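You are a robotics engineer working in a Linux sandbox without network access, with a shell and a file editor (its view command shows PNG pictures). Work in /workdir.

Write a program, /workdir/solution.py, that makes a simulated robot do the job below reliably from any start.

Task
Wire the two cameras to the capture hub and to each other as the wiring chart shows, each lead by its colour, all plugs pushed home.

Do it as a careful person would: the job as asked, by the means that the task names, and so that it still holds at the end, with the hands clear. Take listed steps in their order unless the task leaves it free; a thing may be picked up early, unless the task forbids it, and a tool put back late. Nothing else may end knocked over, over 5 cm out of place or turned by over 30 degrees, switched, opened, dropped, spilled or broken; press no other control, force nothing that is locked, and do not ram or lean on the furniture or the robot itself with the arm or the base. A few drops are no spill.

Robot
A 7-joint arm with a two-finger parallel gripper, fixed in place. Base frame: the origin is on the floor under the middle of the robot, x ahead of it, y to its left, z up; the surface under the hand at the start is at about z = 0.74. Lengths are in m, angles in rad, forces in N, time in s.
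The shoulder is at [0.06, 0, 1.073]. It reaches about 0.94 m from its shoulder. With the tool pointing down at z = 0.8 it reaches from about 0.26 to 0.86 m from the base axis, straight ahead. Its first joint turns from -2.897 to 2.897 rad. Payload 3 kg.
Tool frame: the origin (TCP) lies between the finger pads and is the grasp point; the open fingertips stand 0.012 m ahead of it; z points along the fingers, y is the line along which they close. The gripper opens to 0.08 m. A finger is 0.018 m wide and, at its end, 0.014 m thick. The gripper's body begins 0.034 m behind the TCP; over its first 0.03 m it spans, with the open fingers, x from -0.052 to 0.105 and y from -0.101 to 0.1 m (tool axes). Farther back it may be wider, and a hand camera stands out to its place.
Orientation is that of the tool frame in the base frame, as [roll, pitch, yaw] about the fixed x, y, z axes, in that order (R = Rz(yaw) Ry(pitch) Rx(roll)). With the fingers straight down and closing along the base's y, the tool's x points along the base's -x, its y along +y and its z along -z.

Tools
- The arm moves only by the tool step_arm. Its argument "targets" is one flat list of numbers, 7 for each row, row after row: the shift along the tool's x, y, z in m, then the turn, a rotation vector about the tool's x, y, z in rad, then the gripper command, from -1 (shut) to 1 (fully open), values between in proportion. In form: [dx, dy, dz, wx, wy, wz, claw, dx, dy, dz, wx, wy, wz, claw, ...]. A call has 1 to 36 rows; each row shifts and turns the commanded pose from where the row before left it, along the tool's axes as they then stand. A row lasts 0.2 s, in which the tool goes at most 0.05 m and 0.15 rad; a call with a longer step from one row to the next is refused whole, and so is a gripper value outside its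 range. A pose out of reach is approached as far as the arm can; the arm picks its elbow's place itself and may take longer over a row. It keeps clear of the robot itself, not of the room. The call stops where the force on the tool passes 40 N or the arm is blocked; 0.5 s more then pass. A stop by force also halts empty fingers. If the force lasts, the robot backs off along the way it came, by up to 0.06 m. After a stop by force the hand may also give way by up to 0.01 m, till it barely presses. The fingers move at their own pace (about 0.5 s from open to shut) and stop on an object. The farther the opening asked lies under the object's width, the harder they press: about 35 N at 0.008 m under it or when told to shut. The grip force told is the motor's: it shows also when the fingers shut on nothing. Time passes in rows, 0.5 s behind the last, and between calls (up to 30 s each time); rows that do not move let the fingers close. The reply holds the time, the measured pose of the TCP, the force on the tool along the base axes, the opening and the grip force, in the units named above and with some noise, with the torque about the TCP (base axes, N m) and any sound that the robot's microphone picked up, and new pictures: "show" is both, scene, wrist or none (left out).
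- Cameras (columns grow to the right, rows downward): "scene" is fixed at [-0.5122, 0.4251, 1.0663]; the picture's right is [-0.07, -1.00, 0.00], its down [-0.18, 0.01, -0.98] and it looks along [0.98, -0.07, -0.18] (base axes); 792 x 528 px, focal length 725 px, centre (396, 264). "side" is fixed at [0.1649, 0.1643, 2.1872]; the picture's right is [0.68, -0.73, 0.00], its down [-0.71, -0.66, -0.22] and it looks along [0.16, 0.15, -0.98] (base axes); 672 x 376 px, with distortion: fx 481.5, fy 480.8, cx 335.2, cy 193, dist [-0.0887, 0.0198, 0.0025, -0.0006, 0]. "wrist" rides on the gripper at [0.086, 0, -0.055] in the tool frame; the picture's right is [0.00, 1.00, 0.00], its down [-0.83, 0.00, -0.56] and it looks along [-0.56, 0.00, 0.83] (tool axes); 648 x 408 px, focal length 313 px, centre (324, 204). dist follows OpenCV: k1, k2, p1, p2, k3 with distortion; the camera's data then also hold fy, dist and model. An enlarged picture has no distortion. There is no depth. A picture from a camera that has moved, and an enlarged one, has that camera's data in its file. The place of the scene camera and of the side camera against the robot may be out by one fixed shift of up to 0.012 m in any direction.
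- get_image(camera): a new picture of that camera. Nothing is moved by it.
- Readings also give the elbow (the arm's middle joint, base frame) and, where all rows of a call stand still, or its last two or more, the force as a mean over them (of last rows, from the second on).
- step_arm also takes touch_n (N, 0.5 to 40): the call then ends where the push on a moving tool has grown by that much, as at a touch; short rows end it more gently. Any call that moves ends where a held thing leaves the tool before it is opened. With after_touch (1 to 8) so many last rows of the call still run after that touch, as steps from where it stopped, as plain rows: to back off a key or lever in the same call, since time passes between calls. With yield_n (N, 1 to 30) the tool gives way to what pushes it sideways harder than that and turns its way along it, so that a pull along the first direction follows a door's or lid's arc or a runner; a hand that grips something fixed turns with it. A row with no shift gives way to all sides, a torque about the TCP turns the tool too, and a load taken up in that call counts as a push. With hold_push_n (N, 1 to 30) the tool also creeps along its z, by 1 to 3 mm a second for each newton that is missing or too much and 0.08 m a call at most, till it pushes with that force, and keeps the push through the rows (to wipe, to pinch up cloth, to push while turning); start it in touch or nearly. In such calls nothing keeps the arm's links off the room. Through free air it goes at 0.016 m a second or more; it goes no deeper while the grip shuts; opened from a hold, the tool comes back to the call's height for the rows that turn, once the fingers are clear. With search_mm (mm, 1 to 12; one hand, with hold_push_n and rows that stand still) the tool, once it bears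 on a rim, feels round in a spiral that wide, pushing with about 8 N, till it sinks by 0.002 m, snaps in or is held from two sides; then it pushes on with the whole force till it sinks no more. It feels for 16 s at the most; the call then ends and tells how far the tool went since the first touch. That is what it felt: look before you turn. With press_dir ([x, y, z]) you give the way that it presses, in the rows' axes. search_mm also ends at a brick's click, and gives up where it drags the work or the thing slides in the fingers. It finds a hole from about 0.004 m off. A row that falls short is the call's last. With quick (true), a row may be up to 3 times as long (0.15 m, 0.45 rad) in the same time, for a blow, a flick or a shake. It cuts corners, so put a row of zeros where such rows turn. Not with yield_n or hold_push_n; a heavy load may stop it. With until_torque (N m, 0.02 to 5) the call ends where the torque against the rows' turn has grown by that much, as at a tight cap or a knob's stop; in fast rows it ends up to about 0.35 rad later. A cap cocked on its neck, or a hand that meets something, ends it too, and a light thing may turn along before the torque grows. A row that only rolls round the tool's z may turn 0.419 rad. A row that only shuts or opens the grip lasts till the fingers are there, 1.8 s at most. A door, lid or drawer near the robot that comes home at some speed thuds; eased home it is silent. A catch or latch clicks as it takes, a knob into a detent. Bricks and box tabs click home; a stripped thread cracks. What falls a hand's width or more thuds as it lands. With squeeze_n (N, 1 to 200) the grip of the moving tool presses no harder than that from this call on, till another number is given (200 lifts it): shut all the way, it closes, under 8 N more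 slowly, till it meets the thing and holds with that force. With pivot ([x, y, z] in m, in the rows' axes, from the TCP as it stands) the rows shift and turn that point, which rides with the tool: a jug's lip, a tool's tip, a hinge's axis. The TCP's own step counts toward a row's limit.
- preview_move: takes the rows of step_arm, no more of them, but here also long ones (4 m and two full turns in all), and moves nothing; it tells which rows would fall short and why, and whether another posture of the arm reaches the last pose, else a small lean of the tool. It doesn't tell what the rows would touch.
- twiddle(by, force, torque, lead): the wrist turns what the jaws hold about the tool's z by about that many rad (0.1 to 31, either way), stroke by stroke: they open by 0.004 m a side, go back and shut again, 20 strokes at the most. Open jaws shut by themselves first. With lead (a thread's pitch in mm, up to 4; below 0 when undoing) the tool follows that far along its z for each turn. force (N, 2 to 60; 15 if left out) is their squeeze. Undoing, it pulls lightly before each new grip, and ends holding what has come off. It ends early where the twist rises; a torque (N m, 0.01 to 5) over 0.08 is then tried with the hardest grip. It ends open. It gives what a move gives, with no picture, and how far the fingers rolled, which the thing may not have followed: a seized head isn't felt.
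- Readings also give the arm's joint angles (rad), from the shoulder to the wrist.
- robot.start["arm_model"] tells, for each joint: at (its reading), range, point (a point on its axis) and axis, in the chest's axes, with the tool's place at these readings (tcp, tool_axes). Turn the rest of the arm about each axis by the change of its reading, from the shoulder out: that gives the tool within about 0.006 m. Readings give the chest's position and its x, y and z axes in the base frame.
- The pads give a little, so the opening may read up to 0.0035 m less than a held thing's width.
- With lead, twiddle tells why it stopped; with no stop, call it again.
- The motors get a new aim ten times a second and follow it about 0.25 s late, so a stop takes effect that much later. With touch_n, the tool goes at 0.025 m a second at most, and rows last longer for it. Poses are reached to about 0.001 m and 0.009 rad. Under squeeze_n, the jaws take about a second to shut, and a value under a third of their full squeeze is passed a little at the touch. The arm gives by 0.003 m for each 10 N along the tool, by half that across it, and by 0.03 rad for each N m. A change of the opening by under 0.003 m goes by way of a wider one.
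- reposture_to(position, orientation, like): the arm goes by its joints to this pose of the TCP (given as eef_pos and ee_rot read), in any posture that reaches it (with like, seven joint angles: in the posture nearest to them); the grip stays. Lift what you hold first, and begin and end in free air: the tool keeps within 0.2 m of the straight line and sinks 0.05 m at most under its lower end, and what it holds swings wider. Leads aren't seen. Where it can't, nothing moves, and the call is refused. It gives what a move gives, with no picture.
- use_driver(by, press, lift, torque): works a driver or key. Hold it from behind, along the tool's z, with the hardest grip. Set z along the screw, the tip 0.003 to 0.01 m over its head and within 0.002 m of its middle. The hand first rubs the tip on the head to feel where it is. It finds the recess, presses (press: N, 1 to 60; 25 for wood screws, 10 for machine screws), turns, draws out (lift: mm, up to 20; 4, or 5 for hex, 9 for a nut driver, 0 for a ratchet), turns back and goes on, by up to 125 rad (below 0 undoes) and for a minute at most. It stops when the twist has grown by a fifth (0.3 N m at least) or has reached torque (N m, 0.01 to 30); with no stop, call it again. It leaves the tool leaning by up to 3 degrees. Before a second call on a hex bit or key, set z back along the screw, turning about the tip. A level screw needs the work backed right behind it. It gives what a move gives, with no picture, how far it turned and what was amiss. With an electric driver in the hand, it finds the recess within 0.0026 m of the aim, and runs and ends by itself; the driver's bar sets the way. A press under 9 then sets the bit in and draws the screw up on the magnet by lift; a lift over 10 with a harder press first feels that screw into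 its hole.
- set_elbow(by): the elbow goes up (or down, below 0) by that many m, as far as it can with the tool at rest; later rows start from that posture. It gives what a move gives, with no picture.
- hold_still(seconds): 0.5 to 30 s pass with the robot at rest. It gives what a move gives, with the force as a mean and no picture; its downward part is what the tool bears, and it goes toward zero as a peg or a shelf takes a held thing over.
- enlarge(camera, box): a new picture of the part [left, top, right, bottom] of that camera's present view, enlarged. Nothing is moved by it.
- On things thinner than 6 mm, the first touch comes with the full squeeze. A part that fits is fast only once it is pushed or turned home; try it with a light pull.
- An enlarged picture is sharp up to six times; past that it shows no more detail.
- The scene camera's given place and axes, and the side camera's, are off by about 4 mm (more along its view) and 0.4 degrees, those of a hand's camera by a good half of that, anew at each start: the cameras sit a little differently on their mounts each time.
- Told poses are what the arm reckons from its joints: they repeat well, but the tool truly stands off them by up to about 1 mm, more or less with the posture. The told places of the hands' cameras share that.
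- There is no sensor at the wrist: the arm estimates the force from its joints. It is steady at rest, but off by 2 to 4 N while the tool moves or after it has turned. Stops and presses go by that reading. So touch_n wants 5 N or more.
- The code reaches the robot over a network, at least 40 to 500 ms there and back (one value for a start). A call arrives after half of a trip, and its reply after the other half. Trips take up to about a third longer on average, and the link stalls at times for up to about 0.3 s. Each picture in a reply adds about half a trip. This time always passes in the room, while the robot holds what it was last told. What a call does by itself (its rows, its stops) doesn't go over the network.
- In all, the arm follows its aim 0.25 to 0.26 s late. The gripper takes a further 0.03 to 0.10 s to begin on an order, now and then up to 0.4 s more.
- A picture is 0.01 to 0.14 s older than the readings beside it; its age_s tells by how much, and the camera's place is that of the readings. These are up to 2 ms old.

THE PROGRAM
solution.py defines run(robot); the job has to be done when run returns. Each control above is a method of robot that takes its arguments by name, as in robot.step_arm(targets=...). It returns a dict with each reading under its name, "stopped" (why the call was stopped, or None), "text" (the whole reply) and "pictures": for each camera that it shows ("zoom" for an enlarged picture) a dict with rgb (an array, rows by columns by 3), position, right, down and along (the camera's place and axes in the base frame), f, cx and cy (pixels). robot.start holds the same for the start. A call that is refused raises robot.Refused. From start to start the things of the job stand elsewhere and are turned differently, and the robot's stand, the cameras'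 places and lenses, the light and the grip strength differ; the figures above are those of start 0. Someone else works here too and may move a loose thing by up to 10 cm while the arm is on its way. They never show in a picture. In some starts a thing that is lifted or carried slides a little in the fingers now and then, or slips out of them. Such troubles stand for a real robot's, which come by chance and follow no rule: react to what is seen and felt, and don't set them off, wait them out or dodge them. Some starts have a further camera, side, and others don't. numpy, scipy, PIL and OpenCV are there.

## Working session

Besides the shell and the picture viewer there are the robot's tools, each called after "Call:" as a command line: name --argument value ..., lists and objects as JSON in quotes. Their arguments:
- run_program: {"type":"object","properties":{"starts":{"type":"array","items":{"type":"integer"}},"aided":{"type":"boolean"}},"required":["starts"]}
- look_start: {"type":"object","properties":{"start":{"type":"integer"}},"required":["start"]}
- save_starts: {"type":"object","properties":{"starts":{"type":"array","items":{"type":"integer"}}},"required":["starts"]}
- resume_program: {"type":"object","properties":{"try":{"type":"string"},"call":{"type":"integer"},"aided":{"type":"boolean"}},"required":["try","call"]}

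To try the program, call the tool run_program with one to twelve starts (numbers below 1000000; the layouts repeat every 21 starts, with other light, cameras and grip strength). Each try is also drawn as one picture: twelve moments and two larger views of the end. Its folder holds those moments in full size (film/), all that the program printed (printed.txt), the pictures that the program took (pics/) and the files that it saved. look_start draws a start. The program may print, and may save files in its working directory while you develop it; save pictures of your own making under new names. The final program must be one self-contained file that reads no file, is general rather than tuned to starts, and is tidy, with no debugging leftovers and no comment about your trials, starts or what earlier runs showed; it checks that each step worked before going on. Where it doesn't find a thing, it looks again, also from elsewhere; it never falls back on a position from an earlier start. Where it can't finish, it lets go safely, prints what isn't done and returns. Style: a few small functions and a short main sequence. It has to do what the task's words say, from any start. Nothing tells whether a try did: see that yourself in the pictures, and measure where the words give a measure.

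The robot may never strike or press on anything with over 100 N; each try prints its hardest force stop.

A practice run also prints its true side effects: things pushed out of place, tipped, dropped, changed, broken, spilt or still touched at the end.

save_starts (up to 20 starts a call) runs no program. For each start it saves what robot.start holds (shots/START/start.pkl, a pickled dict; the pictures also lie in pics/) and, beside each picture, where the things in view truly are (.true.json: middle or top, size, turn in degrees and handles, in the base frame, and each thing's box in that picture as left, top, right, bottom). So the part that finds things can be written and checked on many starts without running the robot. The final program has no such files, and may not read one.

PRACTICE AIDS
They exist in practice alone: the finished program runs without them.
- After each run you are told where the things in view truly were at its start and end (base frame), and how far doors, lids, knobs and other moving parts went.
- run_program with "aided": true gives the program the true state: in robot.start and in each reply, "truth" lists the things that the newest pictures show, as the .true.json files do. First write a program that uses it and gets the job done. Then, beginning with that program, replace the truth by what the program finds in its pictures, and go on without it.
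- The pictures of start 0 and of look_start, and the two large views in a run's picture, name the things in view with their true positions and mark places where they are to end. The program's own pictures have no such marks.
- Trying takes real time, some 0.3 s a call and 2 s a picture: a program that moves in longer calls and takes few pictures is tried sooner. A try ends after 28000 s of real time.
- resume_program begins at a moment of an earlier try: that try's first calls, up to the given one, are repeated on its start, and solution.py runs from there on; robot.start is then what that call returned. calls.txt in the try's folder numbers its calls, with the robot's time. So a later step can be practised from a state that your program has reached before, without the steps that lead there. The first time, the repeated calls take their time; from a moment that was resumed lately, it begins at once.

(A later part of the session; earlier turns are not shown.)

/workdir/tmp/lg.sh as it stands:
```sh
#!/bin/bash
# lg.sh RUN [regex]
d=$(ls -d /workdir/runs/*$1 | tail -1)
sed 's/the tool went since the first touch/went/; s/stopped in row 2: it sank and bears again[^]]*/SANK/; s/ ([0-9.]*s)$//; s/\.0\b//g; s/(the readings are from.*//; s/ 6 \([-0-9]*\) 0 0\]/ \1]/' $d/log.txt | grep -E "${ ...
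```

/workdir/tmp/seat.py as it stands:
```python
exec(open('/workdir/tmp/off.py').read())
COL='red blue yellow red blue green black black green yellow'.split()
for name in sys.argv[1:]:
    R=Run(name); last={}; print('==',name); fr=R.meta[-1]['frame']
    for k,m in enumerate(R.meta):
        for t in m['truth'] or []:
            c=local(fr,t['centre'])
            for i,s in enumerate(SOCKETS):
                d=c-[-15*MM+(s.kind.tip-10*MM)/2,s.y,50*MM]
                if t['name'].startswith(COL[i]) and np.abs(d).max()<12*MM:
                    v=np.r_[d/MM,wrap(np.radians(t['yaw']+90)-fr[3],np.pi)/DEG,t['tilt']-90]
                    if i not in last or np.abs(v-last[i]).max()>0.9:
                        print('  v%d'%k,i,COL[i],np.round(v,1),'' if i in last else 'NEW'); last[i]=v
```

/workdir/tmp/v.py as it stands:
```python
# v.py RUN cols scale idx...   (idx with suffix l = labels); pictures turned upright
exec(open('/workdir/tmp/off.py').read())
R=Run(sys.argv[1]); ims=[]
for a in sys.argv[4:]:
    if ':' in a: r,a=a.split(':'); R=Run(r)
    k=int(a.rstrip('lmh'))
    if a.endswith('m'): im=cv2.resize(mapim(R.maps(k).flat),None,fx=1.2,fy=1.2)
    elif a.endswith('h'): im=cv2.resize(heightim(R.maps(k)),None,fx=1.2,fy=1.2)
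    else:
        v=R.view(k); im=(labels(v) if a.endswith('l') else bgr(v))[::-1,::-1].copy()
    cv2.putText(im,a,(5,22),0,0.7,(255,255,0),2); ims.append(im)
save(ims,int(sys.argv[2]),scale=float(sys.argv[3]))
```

```bash
cd /workdir; tmp/lg.sh 012_start3 '>>>|PRINT|COVER|freest|pop|False|limit|again|loose_seats|shift_route|thud|close_on|measure_plug|far_end' | head -90
```

```text
  24 c22 v11 next_job >>> yellow [-102 -128 6 0] -> 9 
  33.4 c28 v14 measure_plug [-104.8 -129.8 6.4 -4.6 1.6 2.5] q 0.92 ERR [0.6 0.1 0.4 0.4] tilt 90
  33.4 c28 v14 freest of 20: [-107.8 -129.5 14.9 -4.6 -0] open 23 behind 3 cost -0.8 crowd 0.2
  39.5 c31 v14 close_on off [0.7 -1 0.4] w 12.1
  68.8 c49 v20 next_job >>> yellow [-82 140 6 24] -> 2 
  76.6 c55 v23 measure_plug [-81.4 140.6 5.8 28.4 1.4 -6] q 0.94 ERR [1.2 0.1 -0.2 -0.6] tilt 90
  76.6 c55 v23 freest of 20: [-84.9 138.7 15.4 28.4 -6] open 23 behind 3 cost -0.3 crowd 0
  83.6 c58 v23 close_on off [0 -0.1 0.1] w 12.1
 113.4 c76 v29 next_job >>> blue [-38 302 6 0] -> 1 SHIFT
 124.3 c82 v32 measure_plug [-36.9 303.6 6.1 5 1.2 1.1] q 0.93 ERR [1 0.8 0.1 -0] tilt 90
 124.3 c82 v32 freest of 70: [-76.8 300.1 13.5 0 -0] open 17 behind 40 cost 0.5 crowd 0
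 124.3 c82 v32 shift_route n6 z30 [-120 340 15 0 -0]
 131.2 c85 v32 close_on off [-0.1 -0 0.4] w 2.3
 148.9 c99 v37 next_job >>> blue [-30 196 6 -12] -> 4 
 158.5 c105 v40 measure_plug [-29.4 195.9 6.7 -7.7 0.8 1.1] q 0.89 ERR [0.8 0 0.7 0.3] tilt 90
 158.5 c105 v40 freest of 1: [-40 197.3 20.4 -7.7 -24] open 28 behind 7 cost 2.5 crowd 0
 165.2 c108 v40 close_on off [-0.2 0.2 0.4] w 17
 189.4 c126 v46 next_job >>> blue [-172 160 6 60] -> 1 
 198.5 c132 v49 measure_plug [-172.3 158.9 6.5 58.7 0.6 3.1] q 0.92 ERR [0.9 0.7 0.5 -0.3] tilt 90
 198.5 c132 v49 freest of 20: [-174.4 155.5 15.9 58.7 -6] open 28 behind 3 cost 0.3 crowd 1.3
 206.3 c135 v49 close_on off [-0.2 0.8 0.3] w 17
 231.1 c153 v55 next_job >>> green [-10 -282 6 0] -> 8 SHIFT
 239.8 c159 v58 measure_plug [-11.2 -281.6 6.1 3.9 1 -1] q 0.93 ERR [0.5 0.4 0.1 -0.1] tilt 90
 239.8 c159 v58 freest of 57: [-51.1 -284.4 13.5 15 -0] open 19 behind 40 cost 0.6 crowd 0
 239.8 c159 v58 shift_route n6 z30 [-120 -320 15 0 -0]
 246.9 c162 v58 close_on off [0.2 -0.7 -0.2] w 2.4
 264.9 c176 v63 next_job >>> green [-16 -170 6 12] -> 5 
 273.3 c182 v66 measure_plug [-18.7 -172.7 6.3 8.1 0.7 1.1] q 0.89 ERR [1.5 0.4 0.3 0.1] tilt 90
 273.3 c182 v66 freest of 0: none 
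 273.3 c182 v66 freest of 53: [-78.4 -178.8 13.5 0 -0] open 16 behind 60 cost 3 crowd 0
 273.3 c182 v66 shift_route n5 z85 [-139.9 -257.5 15 -5.7 -0]
 280.5 c185 v66 close_on off [0.1 0.2 0.2] w 2.3
 299.3 c199 v71 next_job >>> green [-92 -286 6 108] -> 5 
 308.2 c205 v74 measure_plug [-93.4 -283.8 13.8 113.6 -29.5 -14.7] q 0.57 ERR [1.7 -0.1 -1.2 7.6] tilt 58
 308.2 c205 v74 freest of 5: none 8 8.4 8.2 8.1 8
 308.2 c205 v74 freest of 21: [-74.6 -326.7 13.5 -45 -0] open 24 behind 50 cost 1.1 crowd 0
 308.2 c205 v74 shift_route n6 z30 [-203.4 -320.5 15 -120 -0]
 316.5 c208 v74 close_on off [0.6 0.7 0.3] w 17.2
 316.5 c208 v74 PRINT Trying again: the fingers do not hold the green cable.
 329.4 c220 v79 next_job >>> green [-58 -274 6 -48] -> 5 
 338.9 c226 v82 measure_plug [-60.4 -270.9 13.5 -46.1 32.3 10.1] q 0.75 ERR [1.7 1 -0.5 6.9] tilt 59
 338.9 c226 v82 freest of 0: none 
 338.9 c226 v82 freest of 55: [-84.1 -243.6 37.9 -30 -0] open 23 behind 40 cost 3.3 crowd 0
 338.9 c226 v82 shift_route n6 z54 [-206.4 -255.4 15 -44.3 -0]
 346.8 c229 v82 close_on off [0.6 0.3 0.3] w 2.4
 366.5 c243 v87 next_job >>> green [-204 -246 6 -96] -> 5 
 374.9 c249 v90 measure_plug [-203.5 -245.9 9.2 -97.6 1 -87.9] q 0.91 ERR [1.4 -0.2 0.2 39.4] tilt 90
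 374.9 c249 v90 freest of 101: [-197.7 -206.3 17.6 -105 -0] open 15 behind 40 cost 0.9 crowd 0.1
 374.9 c249 v90 shift_route n6 z34 [-206.3 -100.5 15 -87.2 -0]
 384.6 c252 v90 close_on off [0.5 0.3 0.3] w 2.7
 404.1 c266 v95 next_job >>> green [-214 -130 6 -108] -> 5 
 411.8 c272 v98 measure_plug [-214.2 -130.2 9.9 -109 0.5 -87.9] q 0.78 ERR [1.4 0.1 0.9 38] tilt 90
 411.8 c272 v98 freest of 92: [-200 -92.9 17.2 60 -0] open 17 behind 40 cost 0.9 crowd 0.3
 411.8 c272 v98 shift_route n6 z33 [-205.7 -0.5 15 95 -0]
 420.1 c275 v98 close_on off [0.3 -0.1 1.4] w 2.7
 440.6 c289 v103 next_job >>> green [-164 -110 6 -72] -> 8 
 448.4 c295 v106 measure_plug [-166.1 -111 6.1 -76.6 2.4 -4.8] q 0.94 ERR [0.9 -0.3 0.1 1.4] tilt 90
 448.4 c295 v106 freest of 20: [-166.8 -108.1 14.7 -76.6 -0] open 28 behind 3 cost -0.8 crowd 0.8
 456.5 c298 v106 close_on off [0.6 0.3 0.6] w 17
 482 c316 v112 next_job >>> green [-170 -184 6 -96] -> 5 
 491.5 c322 v115 measure_plug [-172.3 -185.7 9.7 -101.1 0.6 -87.6] q 0.88 ERR [1 -0.3 0.7 64.9] tilt 90
 491.5 c322 v115 freest of 86: [-164.8 -146.4 17 -105 -0] open 15 behind 40 cost 0.9 crowd 0
 491.5 c322 v115 shift_route n6 z33 [-207.2 -100.7 15 -85 -0]
 500.7 c325 v115 close_on off [-0.2 0.2 0.5] w 2.5
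 520.1 c339 v120 next_job >>> green [-104 -204 6 -60] -> 5 
 528.4 c345 v123 measure_plug [-105.6 -202.9 10.2 -56.5 0.8 -87.5] q 0.90 ERR [1 -0.4 1.2 79.5] tilt 90
 528.4 c345 v123 freest of 88: [-92.1 -97 16 -15 -0] open 23 behind 130 cost 3.3 crowd 0.4
 528.4 c345 v123 shift_route TROUBLE there is no place to lay the plug
 528.4 c345 v123 PRINT Trying again: there is no place to lay the plug.
 540.4 c356 v128 next_job >>> green None -> 5 
 540.4 c356 v128 far_end [-98.1 -232.5 3 -82.4 -0 0]
 548.8 c362 v131 freest of 103: [-85.3 -94.5 15 -15 -0] open 21 behind 170 cost 4.1 crowd 0.5
 554.4 c368 v134 freest of 101: [-85.8 -97 18 -15 -0] open 16 behind 170 cost 4.2 crowd 0.4
 554.4 c368 v134 shift_route TROUBLE there is no place to lay the plug
 554.4 c368 v134 PRINT Trying again: there is no place to lay the plug.
 568 c379 v139 next_job >>> green [-106 -202 6 -60] -> 5 
 576.2 c385 v142 measure_plug [-105.3 -202.8 9.6 -56 1.3 -86.8] q 0.91 ERR [1.3 -0.3 0.6 80] tilt 90
 576.2 c385 v142 freest of 87: [-92.4 -96.6 14 0 -0] open 19 behind 130 cost 2.9 crowd 0.5
 576.2 c385 v142 shift_route TROUBLE there is no place to lay the plug
 576.2 c385 v142 PRINT Trying again: there is no place to lay the plug.
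 589.6 c396 v147 next_job >>> green [-106 -202 6 -60] -> 5 
 599.3 c402 v150 measure_plug [-105 -203 8.8 -56.3 1 -87.7] q 0.93 ERR [1.7 -0.5 -0.2 79.6] tilt 90
 599.3 c402 v150 freest of 86: [-83.8 -96.2 17 -15 -0] open 17 behind 140 cost 3.4 crowd 0.6
 599.3 c402 v150 shift_route TROUBLE there is no place to lay the plug
 599.3 c402 v150 PRINT Trying again: there is no place to lay the plug.
 611.4 c413 v155 next_job >>> red [-152 328 6 36] -> 3 
 619.1 c419 v158 measure_plug [-152.6 325.2 5.4 30.6 1.5 -8.2] q 0.92 ERR [1.3 -0.4 -0.6 -1.4] tilt 90
 619.1 c419 v158 freest of 20: [-156.8 322.8 16.1 30.6 -12] open 23 behind 3 cost 0.2 crowd 0.2
 626.2 c422 v158 close_on off [0.1 0.4 1.4] w 12.1
 650.6 c440 v164 next_job >>> red [-220 212 6 96] -> 0 
```

View /workdir/runs/012_start3/film.png

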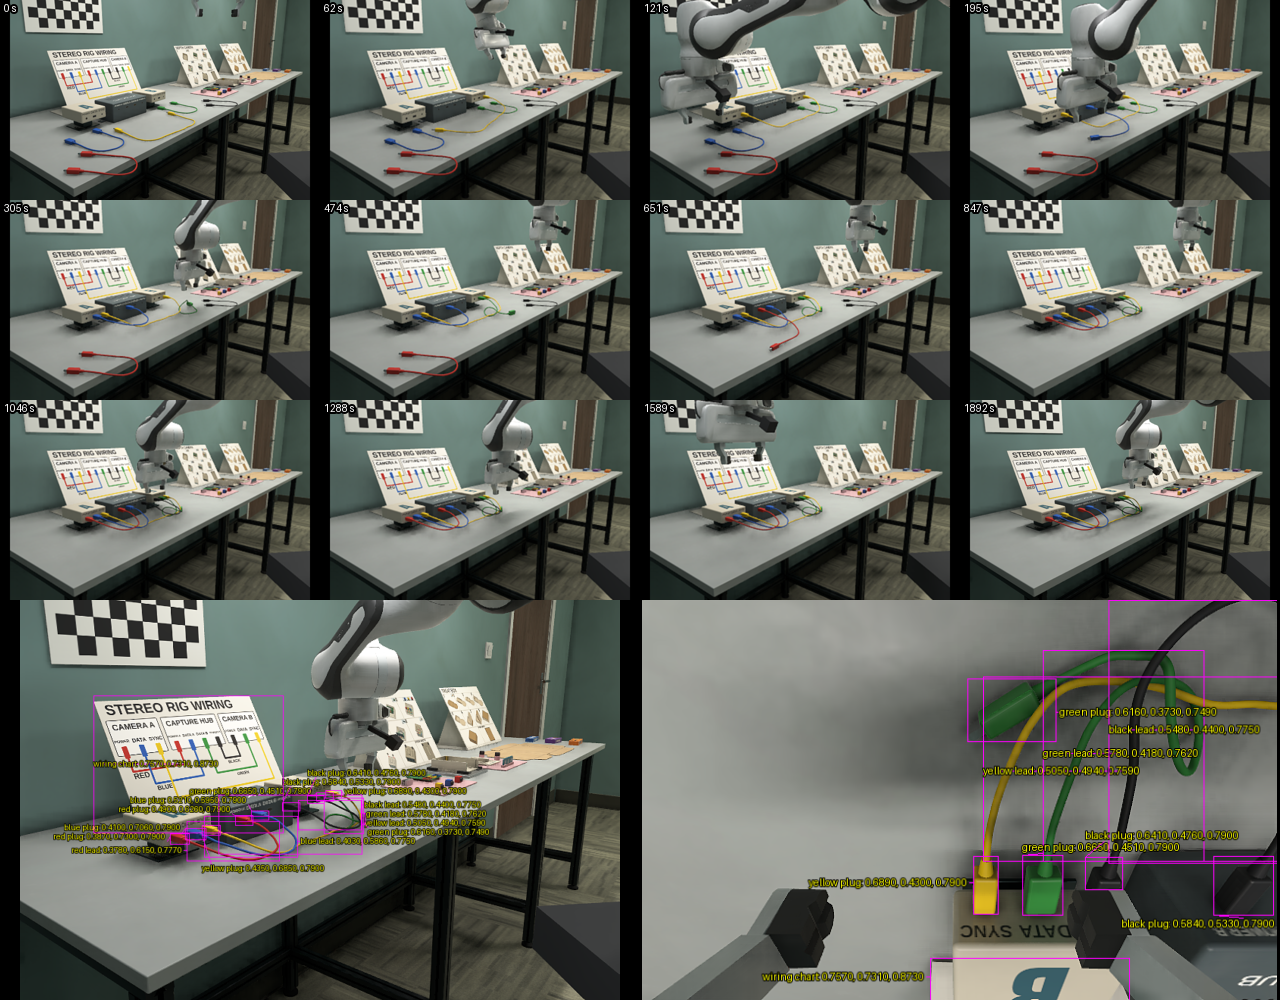

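```bash
cd /workdir; python tmp/v.py 012_start3 3 0.66 63 64 71 72 79 87 95 103 112 113 120 121; tmp/lg.sh 012_start0 '>>>|PRINT|COVER|pop|False|limit|again|loose_seats|shift_route|thud|far_end|seat '
```

```text
  31.7 c22 v11 next_job >>> yellow [-28 214 6 0] -> 2 SHIFT
  43.8 c28 v14 shift_route n6 z30 [-160 340 15 0 -0]
  74.5 c45 v19 next_job >>> yellow [-60 -48 6 -48] -> 9 
  85 c51 v22 shift_route n6 z30 [-170.6 -14.3 15 -40 -0]
 116.5 c68 v27 next_job >>> yellow [-140 -40 6 -36] -> 9 
 164.9 c95 v36 next_job >>> yellow [-152 208 6 60] -> 2 
 174.3 c101 v39 is_covered COVERED
 181.2 c107 v42 shift_route n6 z30 [-159.1 31.7 15 80 -0]
 214.7 c124 v47 next_job >>> yellow [-168 142 6 60] -> 2 
 266.4 c151 v56 next_job >>> blue [-54 152 6 72] -> 4 
 278.5 c157 v59 is_covered COVERED
 278.5 c157 v59 shift_route n6 z30 [-215.9 120 15 52.8 -0]
 292.4 c161 v59    step [-216.1 120 30.6 52.8 0.2 0.1] w 2.7 F [ 0.1 -3.  -0.6] ['heard: pop']
 305.3 c170 v62 best_fit seat yellow y-213 [-0.1 0.1 -0 -1.3 -0.3 0] q 0.94
 305.3 c170 v62 best_fit seat yellow y-213 [-0.7 0.1 0 -1.4 0.4 0.5] q 0.94
 305.3 c170 v62 best_fit seat yellow y-213 [-1.1 -0.1 -0 -1.4 -0.5 0.2] q 0.68
 305.3 c170 v62 best_fit seat yellow y147 [-7.4 -0.1 -0 4.3 0.1 -0] q 0.05
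 305.3 c170 v62 best_fit seat yellow y147 [-8.2 0 -0 -0 -0.2 -0] q 0.03
 305.3 c170 v62 best_fit seat yellow y147 [-7.9 -0 -0 0.4 -0.2 0] q 0.01
 305.3 c170 v62 loose_seats [9] loose []
 320.1 c180 v67 next_job >>> yellow [-188 140 6 48] -> 2 
 329.8 c186 v70 shift_route n5 z30 [-198.9 66 15 45.7 -0]
 361.2 c203 v75 next_job >>> yellow [-146 122 6 36] -> 2 
 411.4 c230 v84 next_job >>> blue [-170 180 6 60] -> 4 
 466.3 c257 v93 next_job >>> blue [-118 210 6 12] -> 1 
 478.7 c263 v96 is_covered COVERED
 478.7 c263 v96 shift_route n6 z30 [-120 233 15 58.7 -0]
 511.7 c280 v101 next_job >>> blue [-92 272 6 60] -> 1 
 564 c307 v110 next_job >>> green [-146 -270 6 -12] -> 8 
 611 c334 v119 next_job >>> green [-78 -140 6 -12] -> 5 
 660.2 c361 v128 next_job >>> red [18 334 6 -24] -> 0 SHIFT
 670.1 c367 v131 shift_route n6 z30 [-117.6 333.7 15 -20 -0]
 702.6 c384 v136 next_job >>> red [-32 276 6 12] -> 3 
 713.9 c390 v139 shift_route n6 z30 [-180 219.5 15 0 -0]
 748.6 c407 v144 next_job >>> red [-138 216 6 -12] -> 3 
 798.6 c434 v153 next_job >>> red [-174 192 6 72] -> 0 
 809.4 c440 v156 shift_route n6 z30 [-208.5 170.6 15 83.6 -0]
 843.2 c457 v161 next_job >>> red [-194 232 6 84] -> 0 
 895.1 c484 v170 next_job >>> black [16 -438 6 36] -> 7 SHIFT
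 904.3 c490 v173 shift_route n6 z30 [-100 -454.6 15 60 -0]
 937.5 c507 v178 next_job >>> black [-46 -368 6 24] -> 6 
 989.2 c534 v187 next_job >>> black [-182 -218 6 -72] -> 7 
1039.8 c557 v194 best_fit seat yellow y-213 [-0.6 -0.1 -0 -0.4 -0.2 -0.1] q 0.94
1039.8 c557 v194 best_fit seat yellow y-213 [-1.1 0 0 -0.3 0.4 0.5] q 0.92
1039.8 c557 v194 best_fit seat yellow y-213 [-0.6 -0.1 -0 -0.3 -0.4 0.2] q 0.63
1039.8 c557 v194 best_fit seat yellow y147 [0 -0.2 0 0.8 -0.1 0] q 0.96
1039.8 c557 v194 best_fit seat yellow y147 [-0.5 -0.2 0 0.8 0.4 0.5] q 0.92
1039.8 c557 v194 best_fit seat yellow y147 [-0.1 -0.4 0 0.7 -0.3 0.2] q 0.72
1039.8 c557 v194 best_fit seat blue y22 [0.1 -0.4 -0 -0.7 -0.2 0] q 0.94
1039.8 c557 v194 best_fit seat blue y180 [0 -0.3 -0 1.4 -0.1 0.1] q 0.94
1039.8 c557 v194 best_fit seat green y-180 [-0 -0.3 -0 0.3 0.1 0.1] q 0.94
1039.8 c557 v194 best_fit seat green y-22 [0.3 -0.5 0 -0.1 0 -0.1] q 0.94
1039.8 c557 v194 best_fit seat red y66 [0.4 -0.2 -0 -0.6 0.9 -0] q 0.97
1039.8 c557 v194 best_fit seat red y66 [0.2 -0.3 -0 -0.9 0.8 -0.2] q 0.93
1039.8 c557 v194 best_fit seat red y66 [0.9 0.2 0 -0.4 0.1 0.3] q 0.70
1039.8 c557 v194 best_fit seat red y213 [0.3 -0.1 -0 -0.5 0.2 -0] q 0.95
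1039.8 c557 v194 best_fit seat red y213 [-0.2 -0.2 0 -0.6 0.4 -0.5] q 0.90
1039.8 c557 v194 best_fit seat red y213 [0 0 -0 -0.5 -0.3 -0.1] q 0.60
1039.8 c557 v194 best_fit seat black y-66 [-0.5 -0.3 0 -0.5 -0.5 -0.2] q 0.77
1039.8 c557 v194 best_fit seat black y-66 [-0.8 -0.2 0 -0.4 -0.5 0] q 0.77
1039.8 c557 v194 best_fit seat black y-66 [-1.2 0 -0 -0.2 -0.1 -0.1] q 0.52
1039.8 c557 v194 best_fit seat black y-147 [0.2 -0.1 -0 -0.4 0.4 0.2] q 0.84
1039.8 c557 v194 best_fit seat black y-147 [-0.4 0 0 -0.2 0.6 -0.3] q 0.82
1039.8 c557 v194 best_fit seat black y-147 [0.4 -0.2 -0 -0.8 -0.4 -0.1] q 0.53
1039.8 c557 v194 loose_seats [0, 1, 2, 3, 4, 5, 6, 7, 8, 9] loose [6]
1071.5 c564 v194 press_again 6
1078.9 c570 v197 best_fit seat yellow y-213 [-0.5 -0.2 -0 -0.4 -0.1 -0.2] q 0.94
1078.9 c570 v197 best_fit seat yellow y-213 [-1 -0.1 0 -0.4 0.5 0.5] q 0.92
1078.9 c570 v197 best_fit seat yellow y-213 [-0.3 -0.2 0 -0.2 -0.5 0.2] q 0.63
1078.9 c570 v197 best_fit seat yellow y147 [0.2 -0.2 0 0.7 -0.2 0] q 0.94
1078.9 c570 v197 best_fit seat yellow y147 [-0.4 -0.2 0 0.6 0.4 0.6] q 0.90
1078.9 c570 v197 best_fit seat yellow y147 [1.1 -0.2 -0 1.7 -0.2 0.2] q 0.74
1078.9 c570 v197 best_fit seat blue y22 [0.3 -0.4 -0 -0.9 -0.3 0] q 0.94
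1078.9 c570 v197 best_fit seat blue y180 [0.1 -0.2 0 1.4 -0.3 0.1] q 0.94
1078.9 c570 v197 best_fit seat green y-180 [-0 -0.5 -0 0 0.2 0.2] q 0.94
1078.9 c570 v197 best_fit seat green y-22 [0.4 -0.5 0 -0.2 -0 -0.1] q 0.94
1078.9 c570 v197 best_fit seat red y66 [0.5 -0.2 -0 -0.7 0.8 -0] q 0.94
1078.9 c570 v197 best_fit seat red y66 [0.3 -0.3 -0 -0.8 0.9 -0.2] q 0.92
1078.9 c570 v197 best_fit seat red y66 [0.8 0.3 0 -0.4 0.1 0.3] q 0.67
1078.9 c570 v197 best_fit seat red y213 [0.4 0 -0 -0.4 0.1 -0.1] q 0.94
1078.9 c570 v197 best_fit seat red y213 [-0.1 -0.1 0 -0.6 0.4 -0.6] q 0.90
1078.9 c570 v197 best_fit seat red y213 [-2 0.2 -0 -0.9 -0.7 -0.2] q 0.64
1078.9 c570 v197 best_fit seat black y-66 [-2.1 -0 -0 -1.6 -0.6 -0.2] q 0.51
1078.9 c570 v197 best_fit seat black y-66 [-2.4 -0.1 -0 -1.8 -0.6 -0.3] q 0.78
1078.9 c570 v197 best_fit seat black y-66 [-2.6 -0.5 0 -2.4 -0.3 -0.2] q 0.65
1078.9 c570 v197 best_fit seat black y-147 [0.4 -0.3 -0 -0.1 0.3 0.2] q 0.84
1078.9 c570 v197 best_fit seat black y-147 [-0.2 -0.2 -0 0.1 0.7 -0.2] q 0.83
1078.9 c570 v197 best_fit seat black y-147 [0.2 -0.3 -0 -0.2 -0.1 -0.1] q 0.59
1078.9 c570 v197 loose_seats [0, 1, 2, 3, 4, 5, 6, 7, 8, 9] loose [6]
1110.6 c577 v197 press_again 6
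1118 c583 v200 best_fit seat yellow y-213 [-0.5 -0.2 -0 -0.4 -0.2 -0.1] q 0.94
1118 c583 v200 best_fit seat yellow y-213 [-1 -0.1 0 -0.3 0.3 0.5] q 0.92
1118 c583 v200 best_fit seat yellow y-213 [-0.3 -0.2 0 -0.3 -0.5 0.2] q 0.62
1118 c583 v200 best_fit seat yellow y147 [-0.1 0 -0 0.5 -0.1 0] q 0.95
1118 c583 v200 best_fit seat yellow y147 [-0.7 0 0 0.4 0.4 0.5] q 0.89
1118 c583 v200 best_fit seat yellow y147 [-0.9 -0.2 -0 0.3 -0.3 0.2] q 0.76
1118 c583 v200 best_fit seat blue y22 [0.2 -0.2 -0 -0.8 -0.3 -0] q 0.94
1118 c583 v200 best_fit seat blue y180 [-0.1 -0.1 -0 1.3 -0.1 0.1] q 0.95
1118 c583 v200 best_fit seat green y-180 [0 -0.4 -0 -0 0 0.1] q 0.94
1118 c583 v200 best_fit seat green y-22 [0.4 -0.2 0 -0.1 -0 -0] q 0.94
1118 c583 v200 best_fit seat red y66 [0.4 -0 -0 -0.7 0.8 -0] q 0.94
1118 c583 v200 best_fit seat red y66 [0.2 -0.1 -0 -1 0.8 -0.2] q 0.91
1118 c583 v200 best_fit seat red y66 [0.9 0.1 0 -0.8 0.3 0.4] q 0.59
1118 c583 v200 best_fit seat red y213 [0.1 0.1 -0 -0.5 0.2 -0] q 0.94
1118 c583 v200 best_fit seat red y213 [-0.4 -0.1 0 -0.7 0.5 -0.6] q 0.90
1118 c583 v200 best_fit seat red y213 [-1.4 0.1 -0 -0.6 -0.4 -0.1] q 0.63
1118 c583 v200 best_fit seat black y-66 [-2.8 -0.3 0 -5.1 -0.3 -0.1] q 0.55
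1118 c583 v200 best_fit seat black y-66 [-1.7 0 -0 -4 -0.8 -0.2] q 0.57
1118 c583 v200 best_fit seat black y-66 [-2.5 -0 -0 -4.4 -0.7 0.3] q 0.66
1118 c583 v200 best_fit seat black y-147 [0.2 -0.3 -0 -0.2 0.1 0.2] q 0.82
1118 c583 v200 best_fit seat black y-147 [-0.3 -0.1 -0 0.1 0.5 -0.2] q 0.82
1118 c583 v200 best_fit seat black y-147 [0.3 -0.3 -0 -0.4 -0.3 -0.2] q 0.54
1118 c583 v200 loose_seats [0, 1, 2, 3, 4, 5, 6, 7, 8, 9] loose [6]
1149.5 c590 v200 press_again 6
1156.9 c596 v203 best_fit seat yellow y-213 [-0.4 -0.2 -0 -0.4 -0.2 -0.1] q 0.94
1156.9 c596 v203 best_fit seat yellow y-213 [-1 -0.1 0 -0.4 0.5 0.5] q 0.90
1156.9 c596 v203 best_fit seat yellow y-213 [0.8 -0.3 -0 0.7 -0.4 0.2] q 0.68
1156.9 c596 v203 best_fit seat yellow y147 [-0 -0.2 0 0.5 -0.1 0] q 0.95
1156.9 c596 v203 best_fit seat yellow y147 [-0.5 -0.1 0 0.3 0.6 0.6] q 0.92
1156.9 c596 v203 best_fit seat yellow y147 [-2.2 -0.3 -0 0.7 -0.4 0.2] q 0.69
1156.9 c596 v203 best_fit seat blue y22 [0.2 -0.3 -0 -0.8 -0.3 0] q 0.95
1156.9 c596 v203 best_fit seat blue y180 [0 -0.3 -0 1.4 -0.2 0.1] q 0.94
1156.9 c596 v203 best_fit seat green y-180 [0.1 -0.4 -0 -0 -0.1 0.1] q 0.94
1156.9 c596 v203 best_fit seat green y-22 [0.3 -0.4 0 -0.1 -0.1 -0] q 0.94
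1156.9 c596 v203 best_fit seat red y66 [0.4 -0.1 -0 -0.7 0.9 -0] q 0.97
1156.9 c596 v203 best_fit seat red y66 [0.2 -0.2 -0 -0.9 0.8 -0.2] q 0.92
1156.9 c596 v203 best_fit seat red y66 [0.9 0.2 0 -0.6 0.1 0.4] q 0.69
1156.9 c596 v203 best_fit seat red y213 [0.3 -0.1 -0 -0.5 0.2 -0] q 0.95
1156.9 c596 v203 best_fit seat red y213 [-0.2 -0.2 0 -0.6 0.4 -0.6] q 0.90
1156.9 c596 v203 best_fit seat red y213 [-0.1 -0 -0 -0.5 -0.2 -0.1] q 0.61
1156.9 c596 v203 best_fit seat black y-66 [-3.3 -0.2 0 -5 -0.3 -0.1] q 0.43
1156.9 c596 v203 best_fit seat black y-66 [-1.6 -0.1 -0 -4.4 -0.7 -0.2] q 0.52
1156.9 c596 v203 best_fit seat black y-66 [-0.7 -0.1 0 -4.1 -0.8 0.2] q 0.62
1156.9 c596 v203 best_fit seat black y-147 [0.6 -0.2 -0 -0.2 -0.5 0.2] q 0.87
1156.9 c596 v203 best_fit seat black y-147 [0.4 -0.1 0 0 -0.3 -0.3] q 0.88
1156.9 c596 v203 best_fit seat black y-147 [0.3 -0.3 -0 -0.3 -0.4 -0.1] q 0.51
1156.9 c596 v203 loose_seats [0, 1, 2, 3, 4, 5, 6, 7, 8, 9] loose []
1160.6 c597 v203 PRINT All ten plugs are home.
```

View /workdir/tmp/a.png

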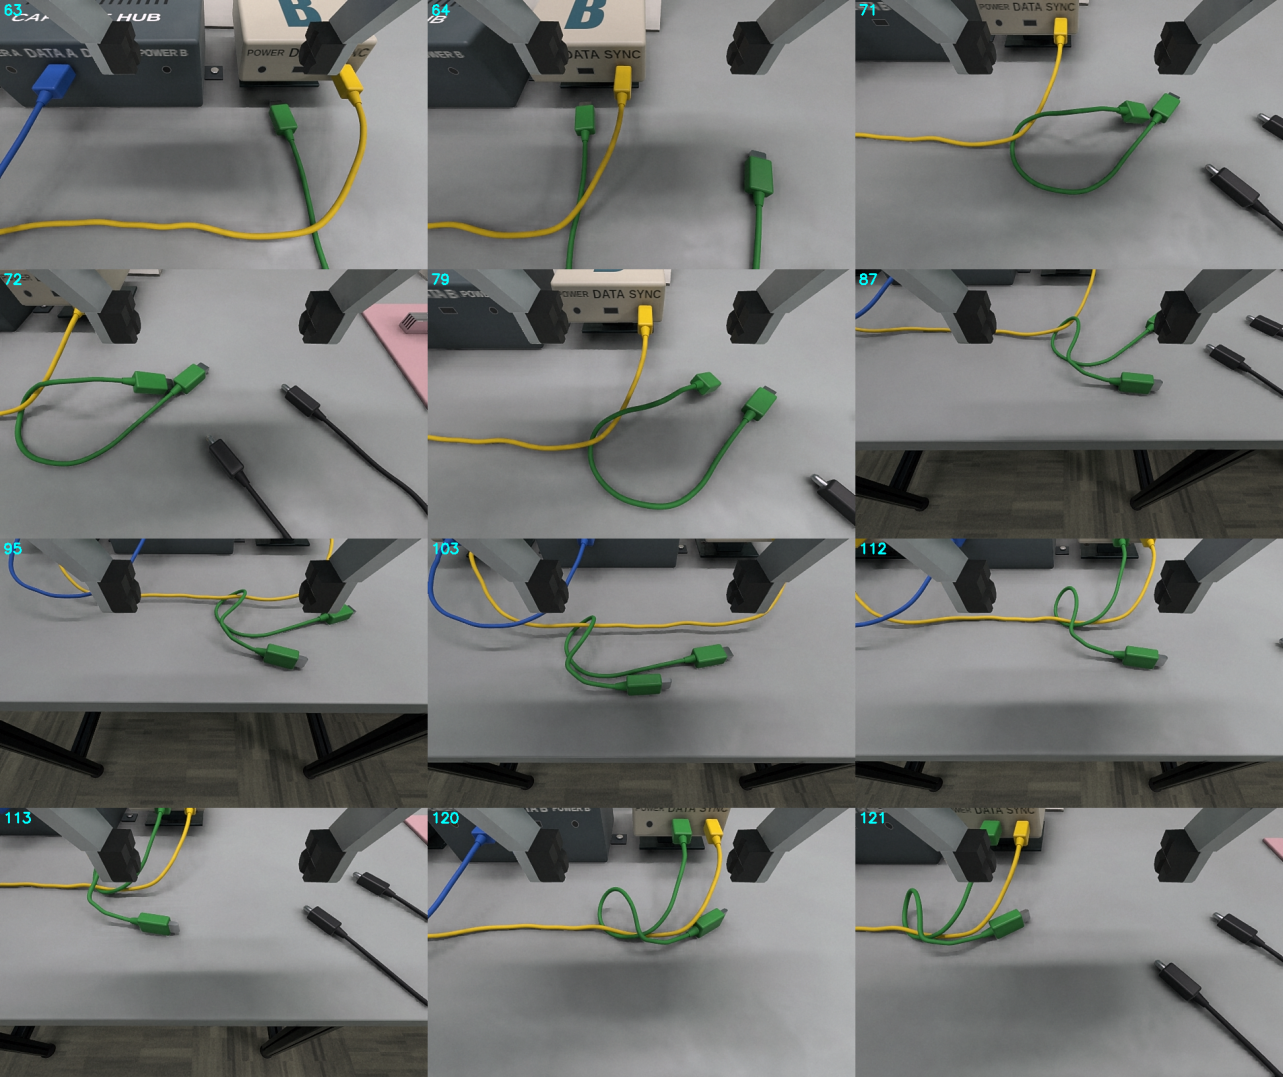

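```bash
cd /workdir; python tmp/v.py 012_start0 3 0.66 11 13 19 36 38 51h 56 57 58 62m 62h 192 195 198 201; tmp/lg.sh 012_start0 | grep -v 'best_fit' | awk '$1>266 && $1<306 || $1>1039' ; python tmp/seat.py 012_start0
```

```text
 266.4 c151 v56 find_plugs blue 2: [-108 212 6 60] [-54 152 6 72]
 266.4 c151 v56 find_plugs red 2: [-32 320 6 24] [-8 240 6 36]
 266.4 c151 v56 find_plugs green 2: [-114 -164 6 -12] [-146 -270 6 -12]
 266.4 c151 v56 find_plugs black 2: [-38 -364 6 36] [16 -438 6 36]
 266.4 c151 v56 next_job >>> blue [-54 152 6 72] -> 4 
 278.5 c157 v59 measure_plug [-54.9 153.7 6.1 74.5 2.6 4] q 0.83 ERR [0.7 -0.1 0.1 -1.6] tilt 90
 278.5 c157 v59 is_covered COVERED
 278.5 c157 v59 trace_cable 25 [-126.1 41.5 2 -4.3]
 278.5 c157 v59 freest of 44: [-74.7 86.6 13.5 30 -0] open 32 behind 70 cost 2.4 crowd 0
 278.5 c157 v59 shift_route n6 z30 [-215.9 120 15 52.8 -0]
 287.9 c160 v59 close_on off [-0 0.8 0.5] w 2.9
 292.4 c161 v59    step [-216.1 120 30.6 52.8 0.2 0.1] w 2.7 F [ 0.1 -3.  -0.6] ['heard: pop']
 305.3 c170 v62 loose_seats [9] loose []
1039.8 c557 v194 loose_seats [0, 1, 2, 3, 4, 5, 6, 7, 8, 9] loose [6]
1048.7 c560 v194 close_on off [0.4 0.7 0.1] w 6
1067.8 c562 v194    step [-43.6 -66.3 53.7 -0.5 0.2 0.8] w 5.7 F [-6.3 -4.2  1. ] ['went: [-0.001, -0.0009, -0.0015]']
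1071.5 c564 v194 press_again 6
1078.9 c570 v197 loose_seats [0, 1, 2, 3, 4, 5, 6, 7, 8, 9] loose [6]
1088.2 c573 v197 close_on off [0.6 0.2 -0.1] w 5.9
1106.9 c575 v197    step [-44.9 -65 54.6 -0.1 0.4 1] w 5.2 F [-8.1 -7.6  3.7] ['went: [-0.0015, -0.0009, -0.0005]']
1110.6 c577 v197 press_again 6
1118 c583 v200 loose_seats [0, 1, 2, 3, 4, 5, 6, 7, 8, 9] loose [6]
1127.3 c586 v200 close_on off [-0.1 -0.7 0.3] w 5.5
1146 c588 v200    step [-45.8 -63.6 56.4 -0.1 0.4 1] w 4.8 F [-5.4  0.1 -0.6] ['went: [-0.0023, 0.0002, 0.0012]']
1149.5 c590 v200 press_again 6
1156.9 c596 v203 loose_seats [0, 1, 2, 3, 4, 5, 6, 7, 8, 9] loose []
1160.6 c597 v203 PRINT All ten plugs are home.
== 012_start0
  v31 9 yellow [-0.2 -0.   0.   0.   0. ] NEW
  v51 2 yellow [-0.4  0.6  0.   0.  -1. ] NEW
  v59 9 yellow [-0.9  0.7  0.  -1.   0. ] 
  v79 2 yellow [-0.4  0.6  0.   0.   0. ] 
  v88 4 blue [-0.6 -0.3  0.   0.  -1. ] NEW
  v96 4 blue [0.1 0.4 0.  0.  0. ] 
  v105 1 blue [-0.7  0.1  0.   0.  -1. ] NEW
  v105 4 blue [ 0.1  0.4  0.  -1.   0. ] 
  v105 2 yellow [-1.1 -0.1  0.   1.   0. ] 
  v114 9 yellow [-0.2 -0.   0.   1.   1. ] 
  v114 8 green [ 0.2  0.2  0.   0.  -1. ] NEW
  v122 9 yellow [-0.9  0.7  0.   0.   1. ] 
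  v123 5 green [-0.6 -0.1  0.   0.   0. ] NEW
  v139 1 blue [-0.7  0.1  0.   0.   1. ] 
  v148 3 red [ 0.1  0.3  1.   0.  -2. ] NEW
  v165 0 red [-0.   0.4  0.   0.   0. ] NEW
  v165 3 red [ 0.1  0.3  1.   0.  -1. ] 
  v165 1 blue [-0.7  0.1  0.   2.   0. ] 
  v182 6 black [-0.6  0.  -1.   0.   2. ] NEW
  v191 8 green [-0.5 -0.5  0.   0.   0. ] 
  v191 7 black [-0.5  0.4  0.   0.  -1. ] NEW
  v194 6 black [-0.6  0.  -2.   0.   5. ] 
  v197 6 black [-0.6  1.5 -1.  -3.   4. ] 
  v200 6 black [-0.6  1.5 -1.  -4.   3. ] 
  v200 7 black [-0.5  0.4  0.   0.   0. ] 
```

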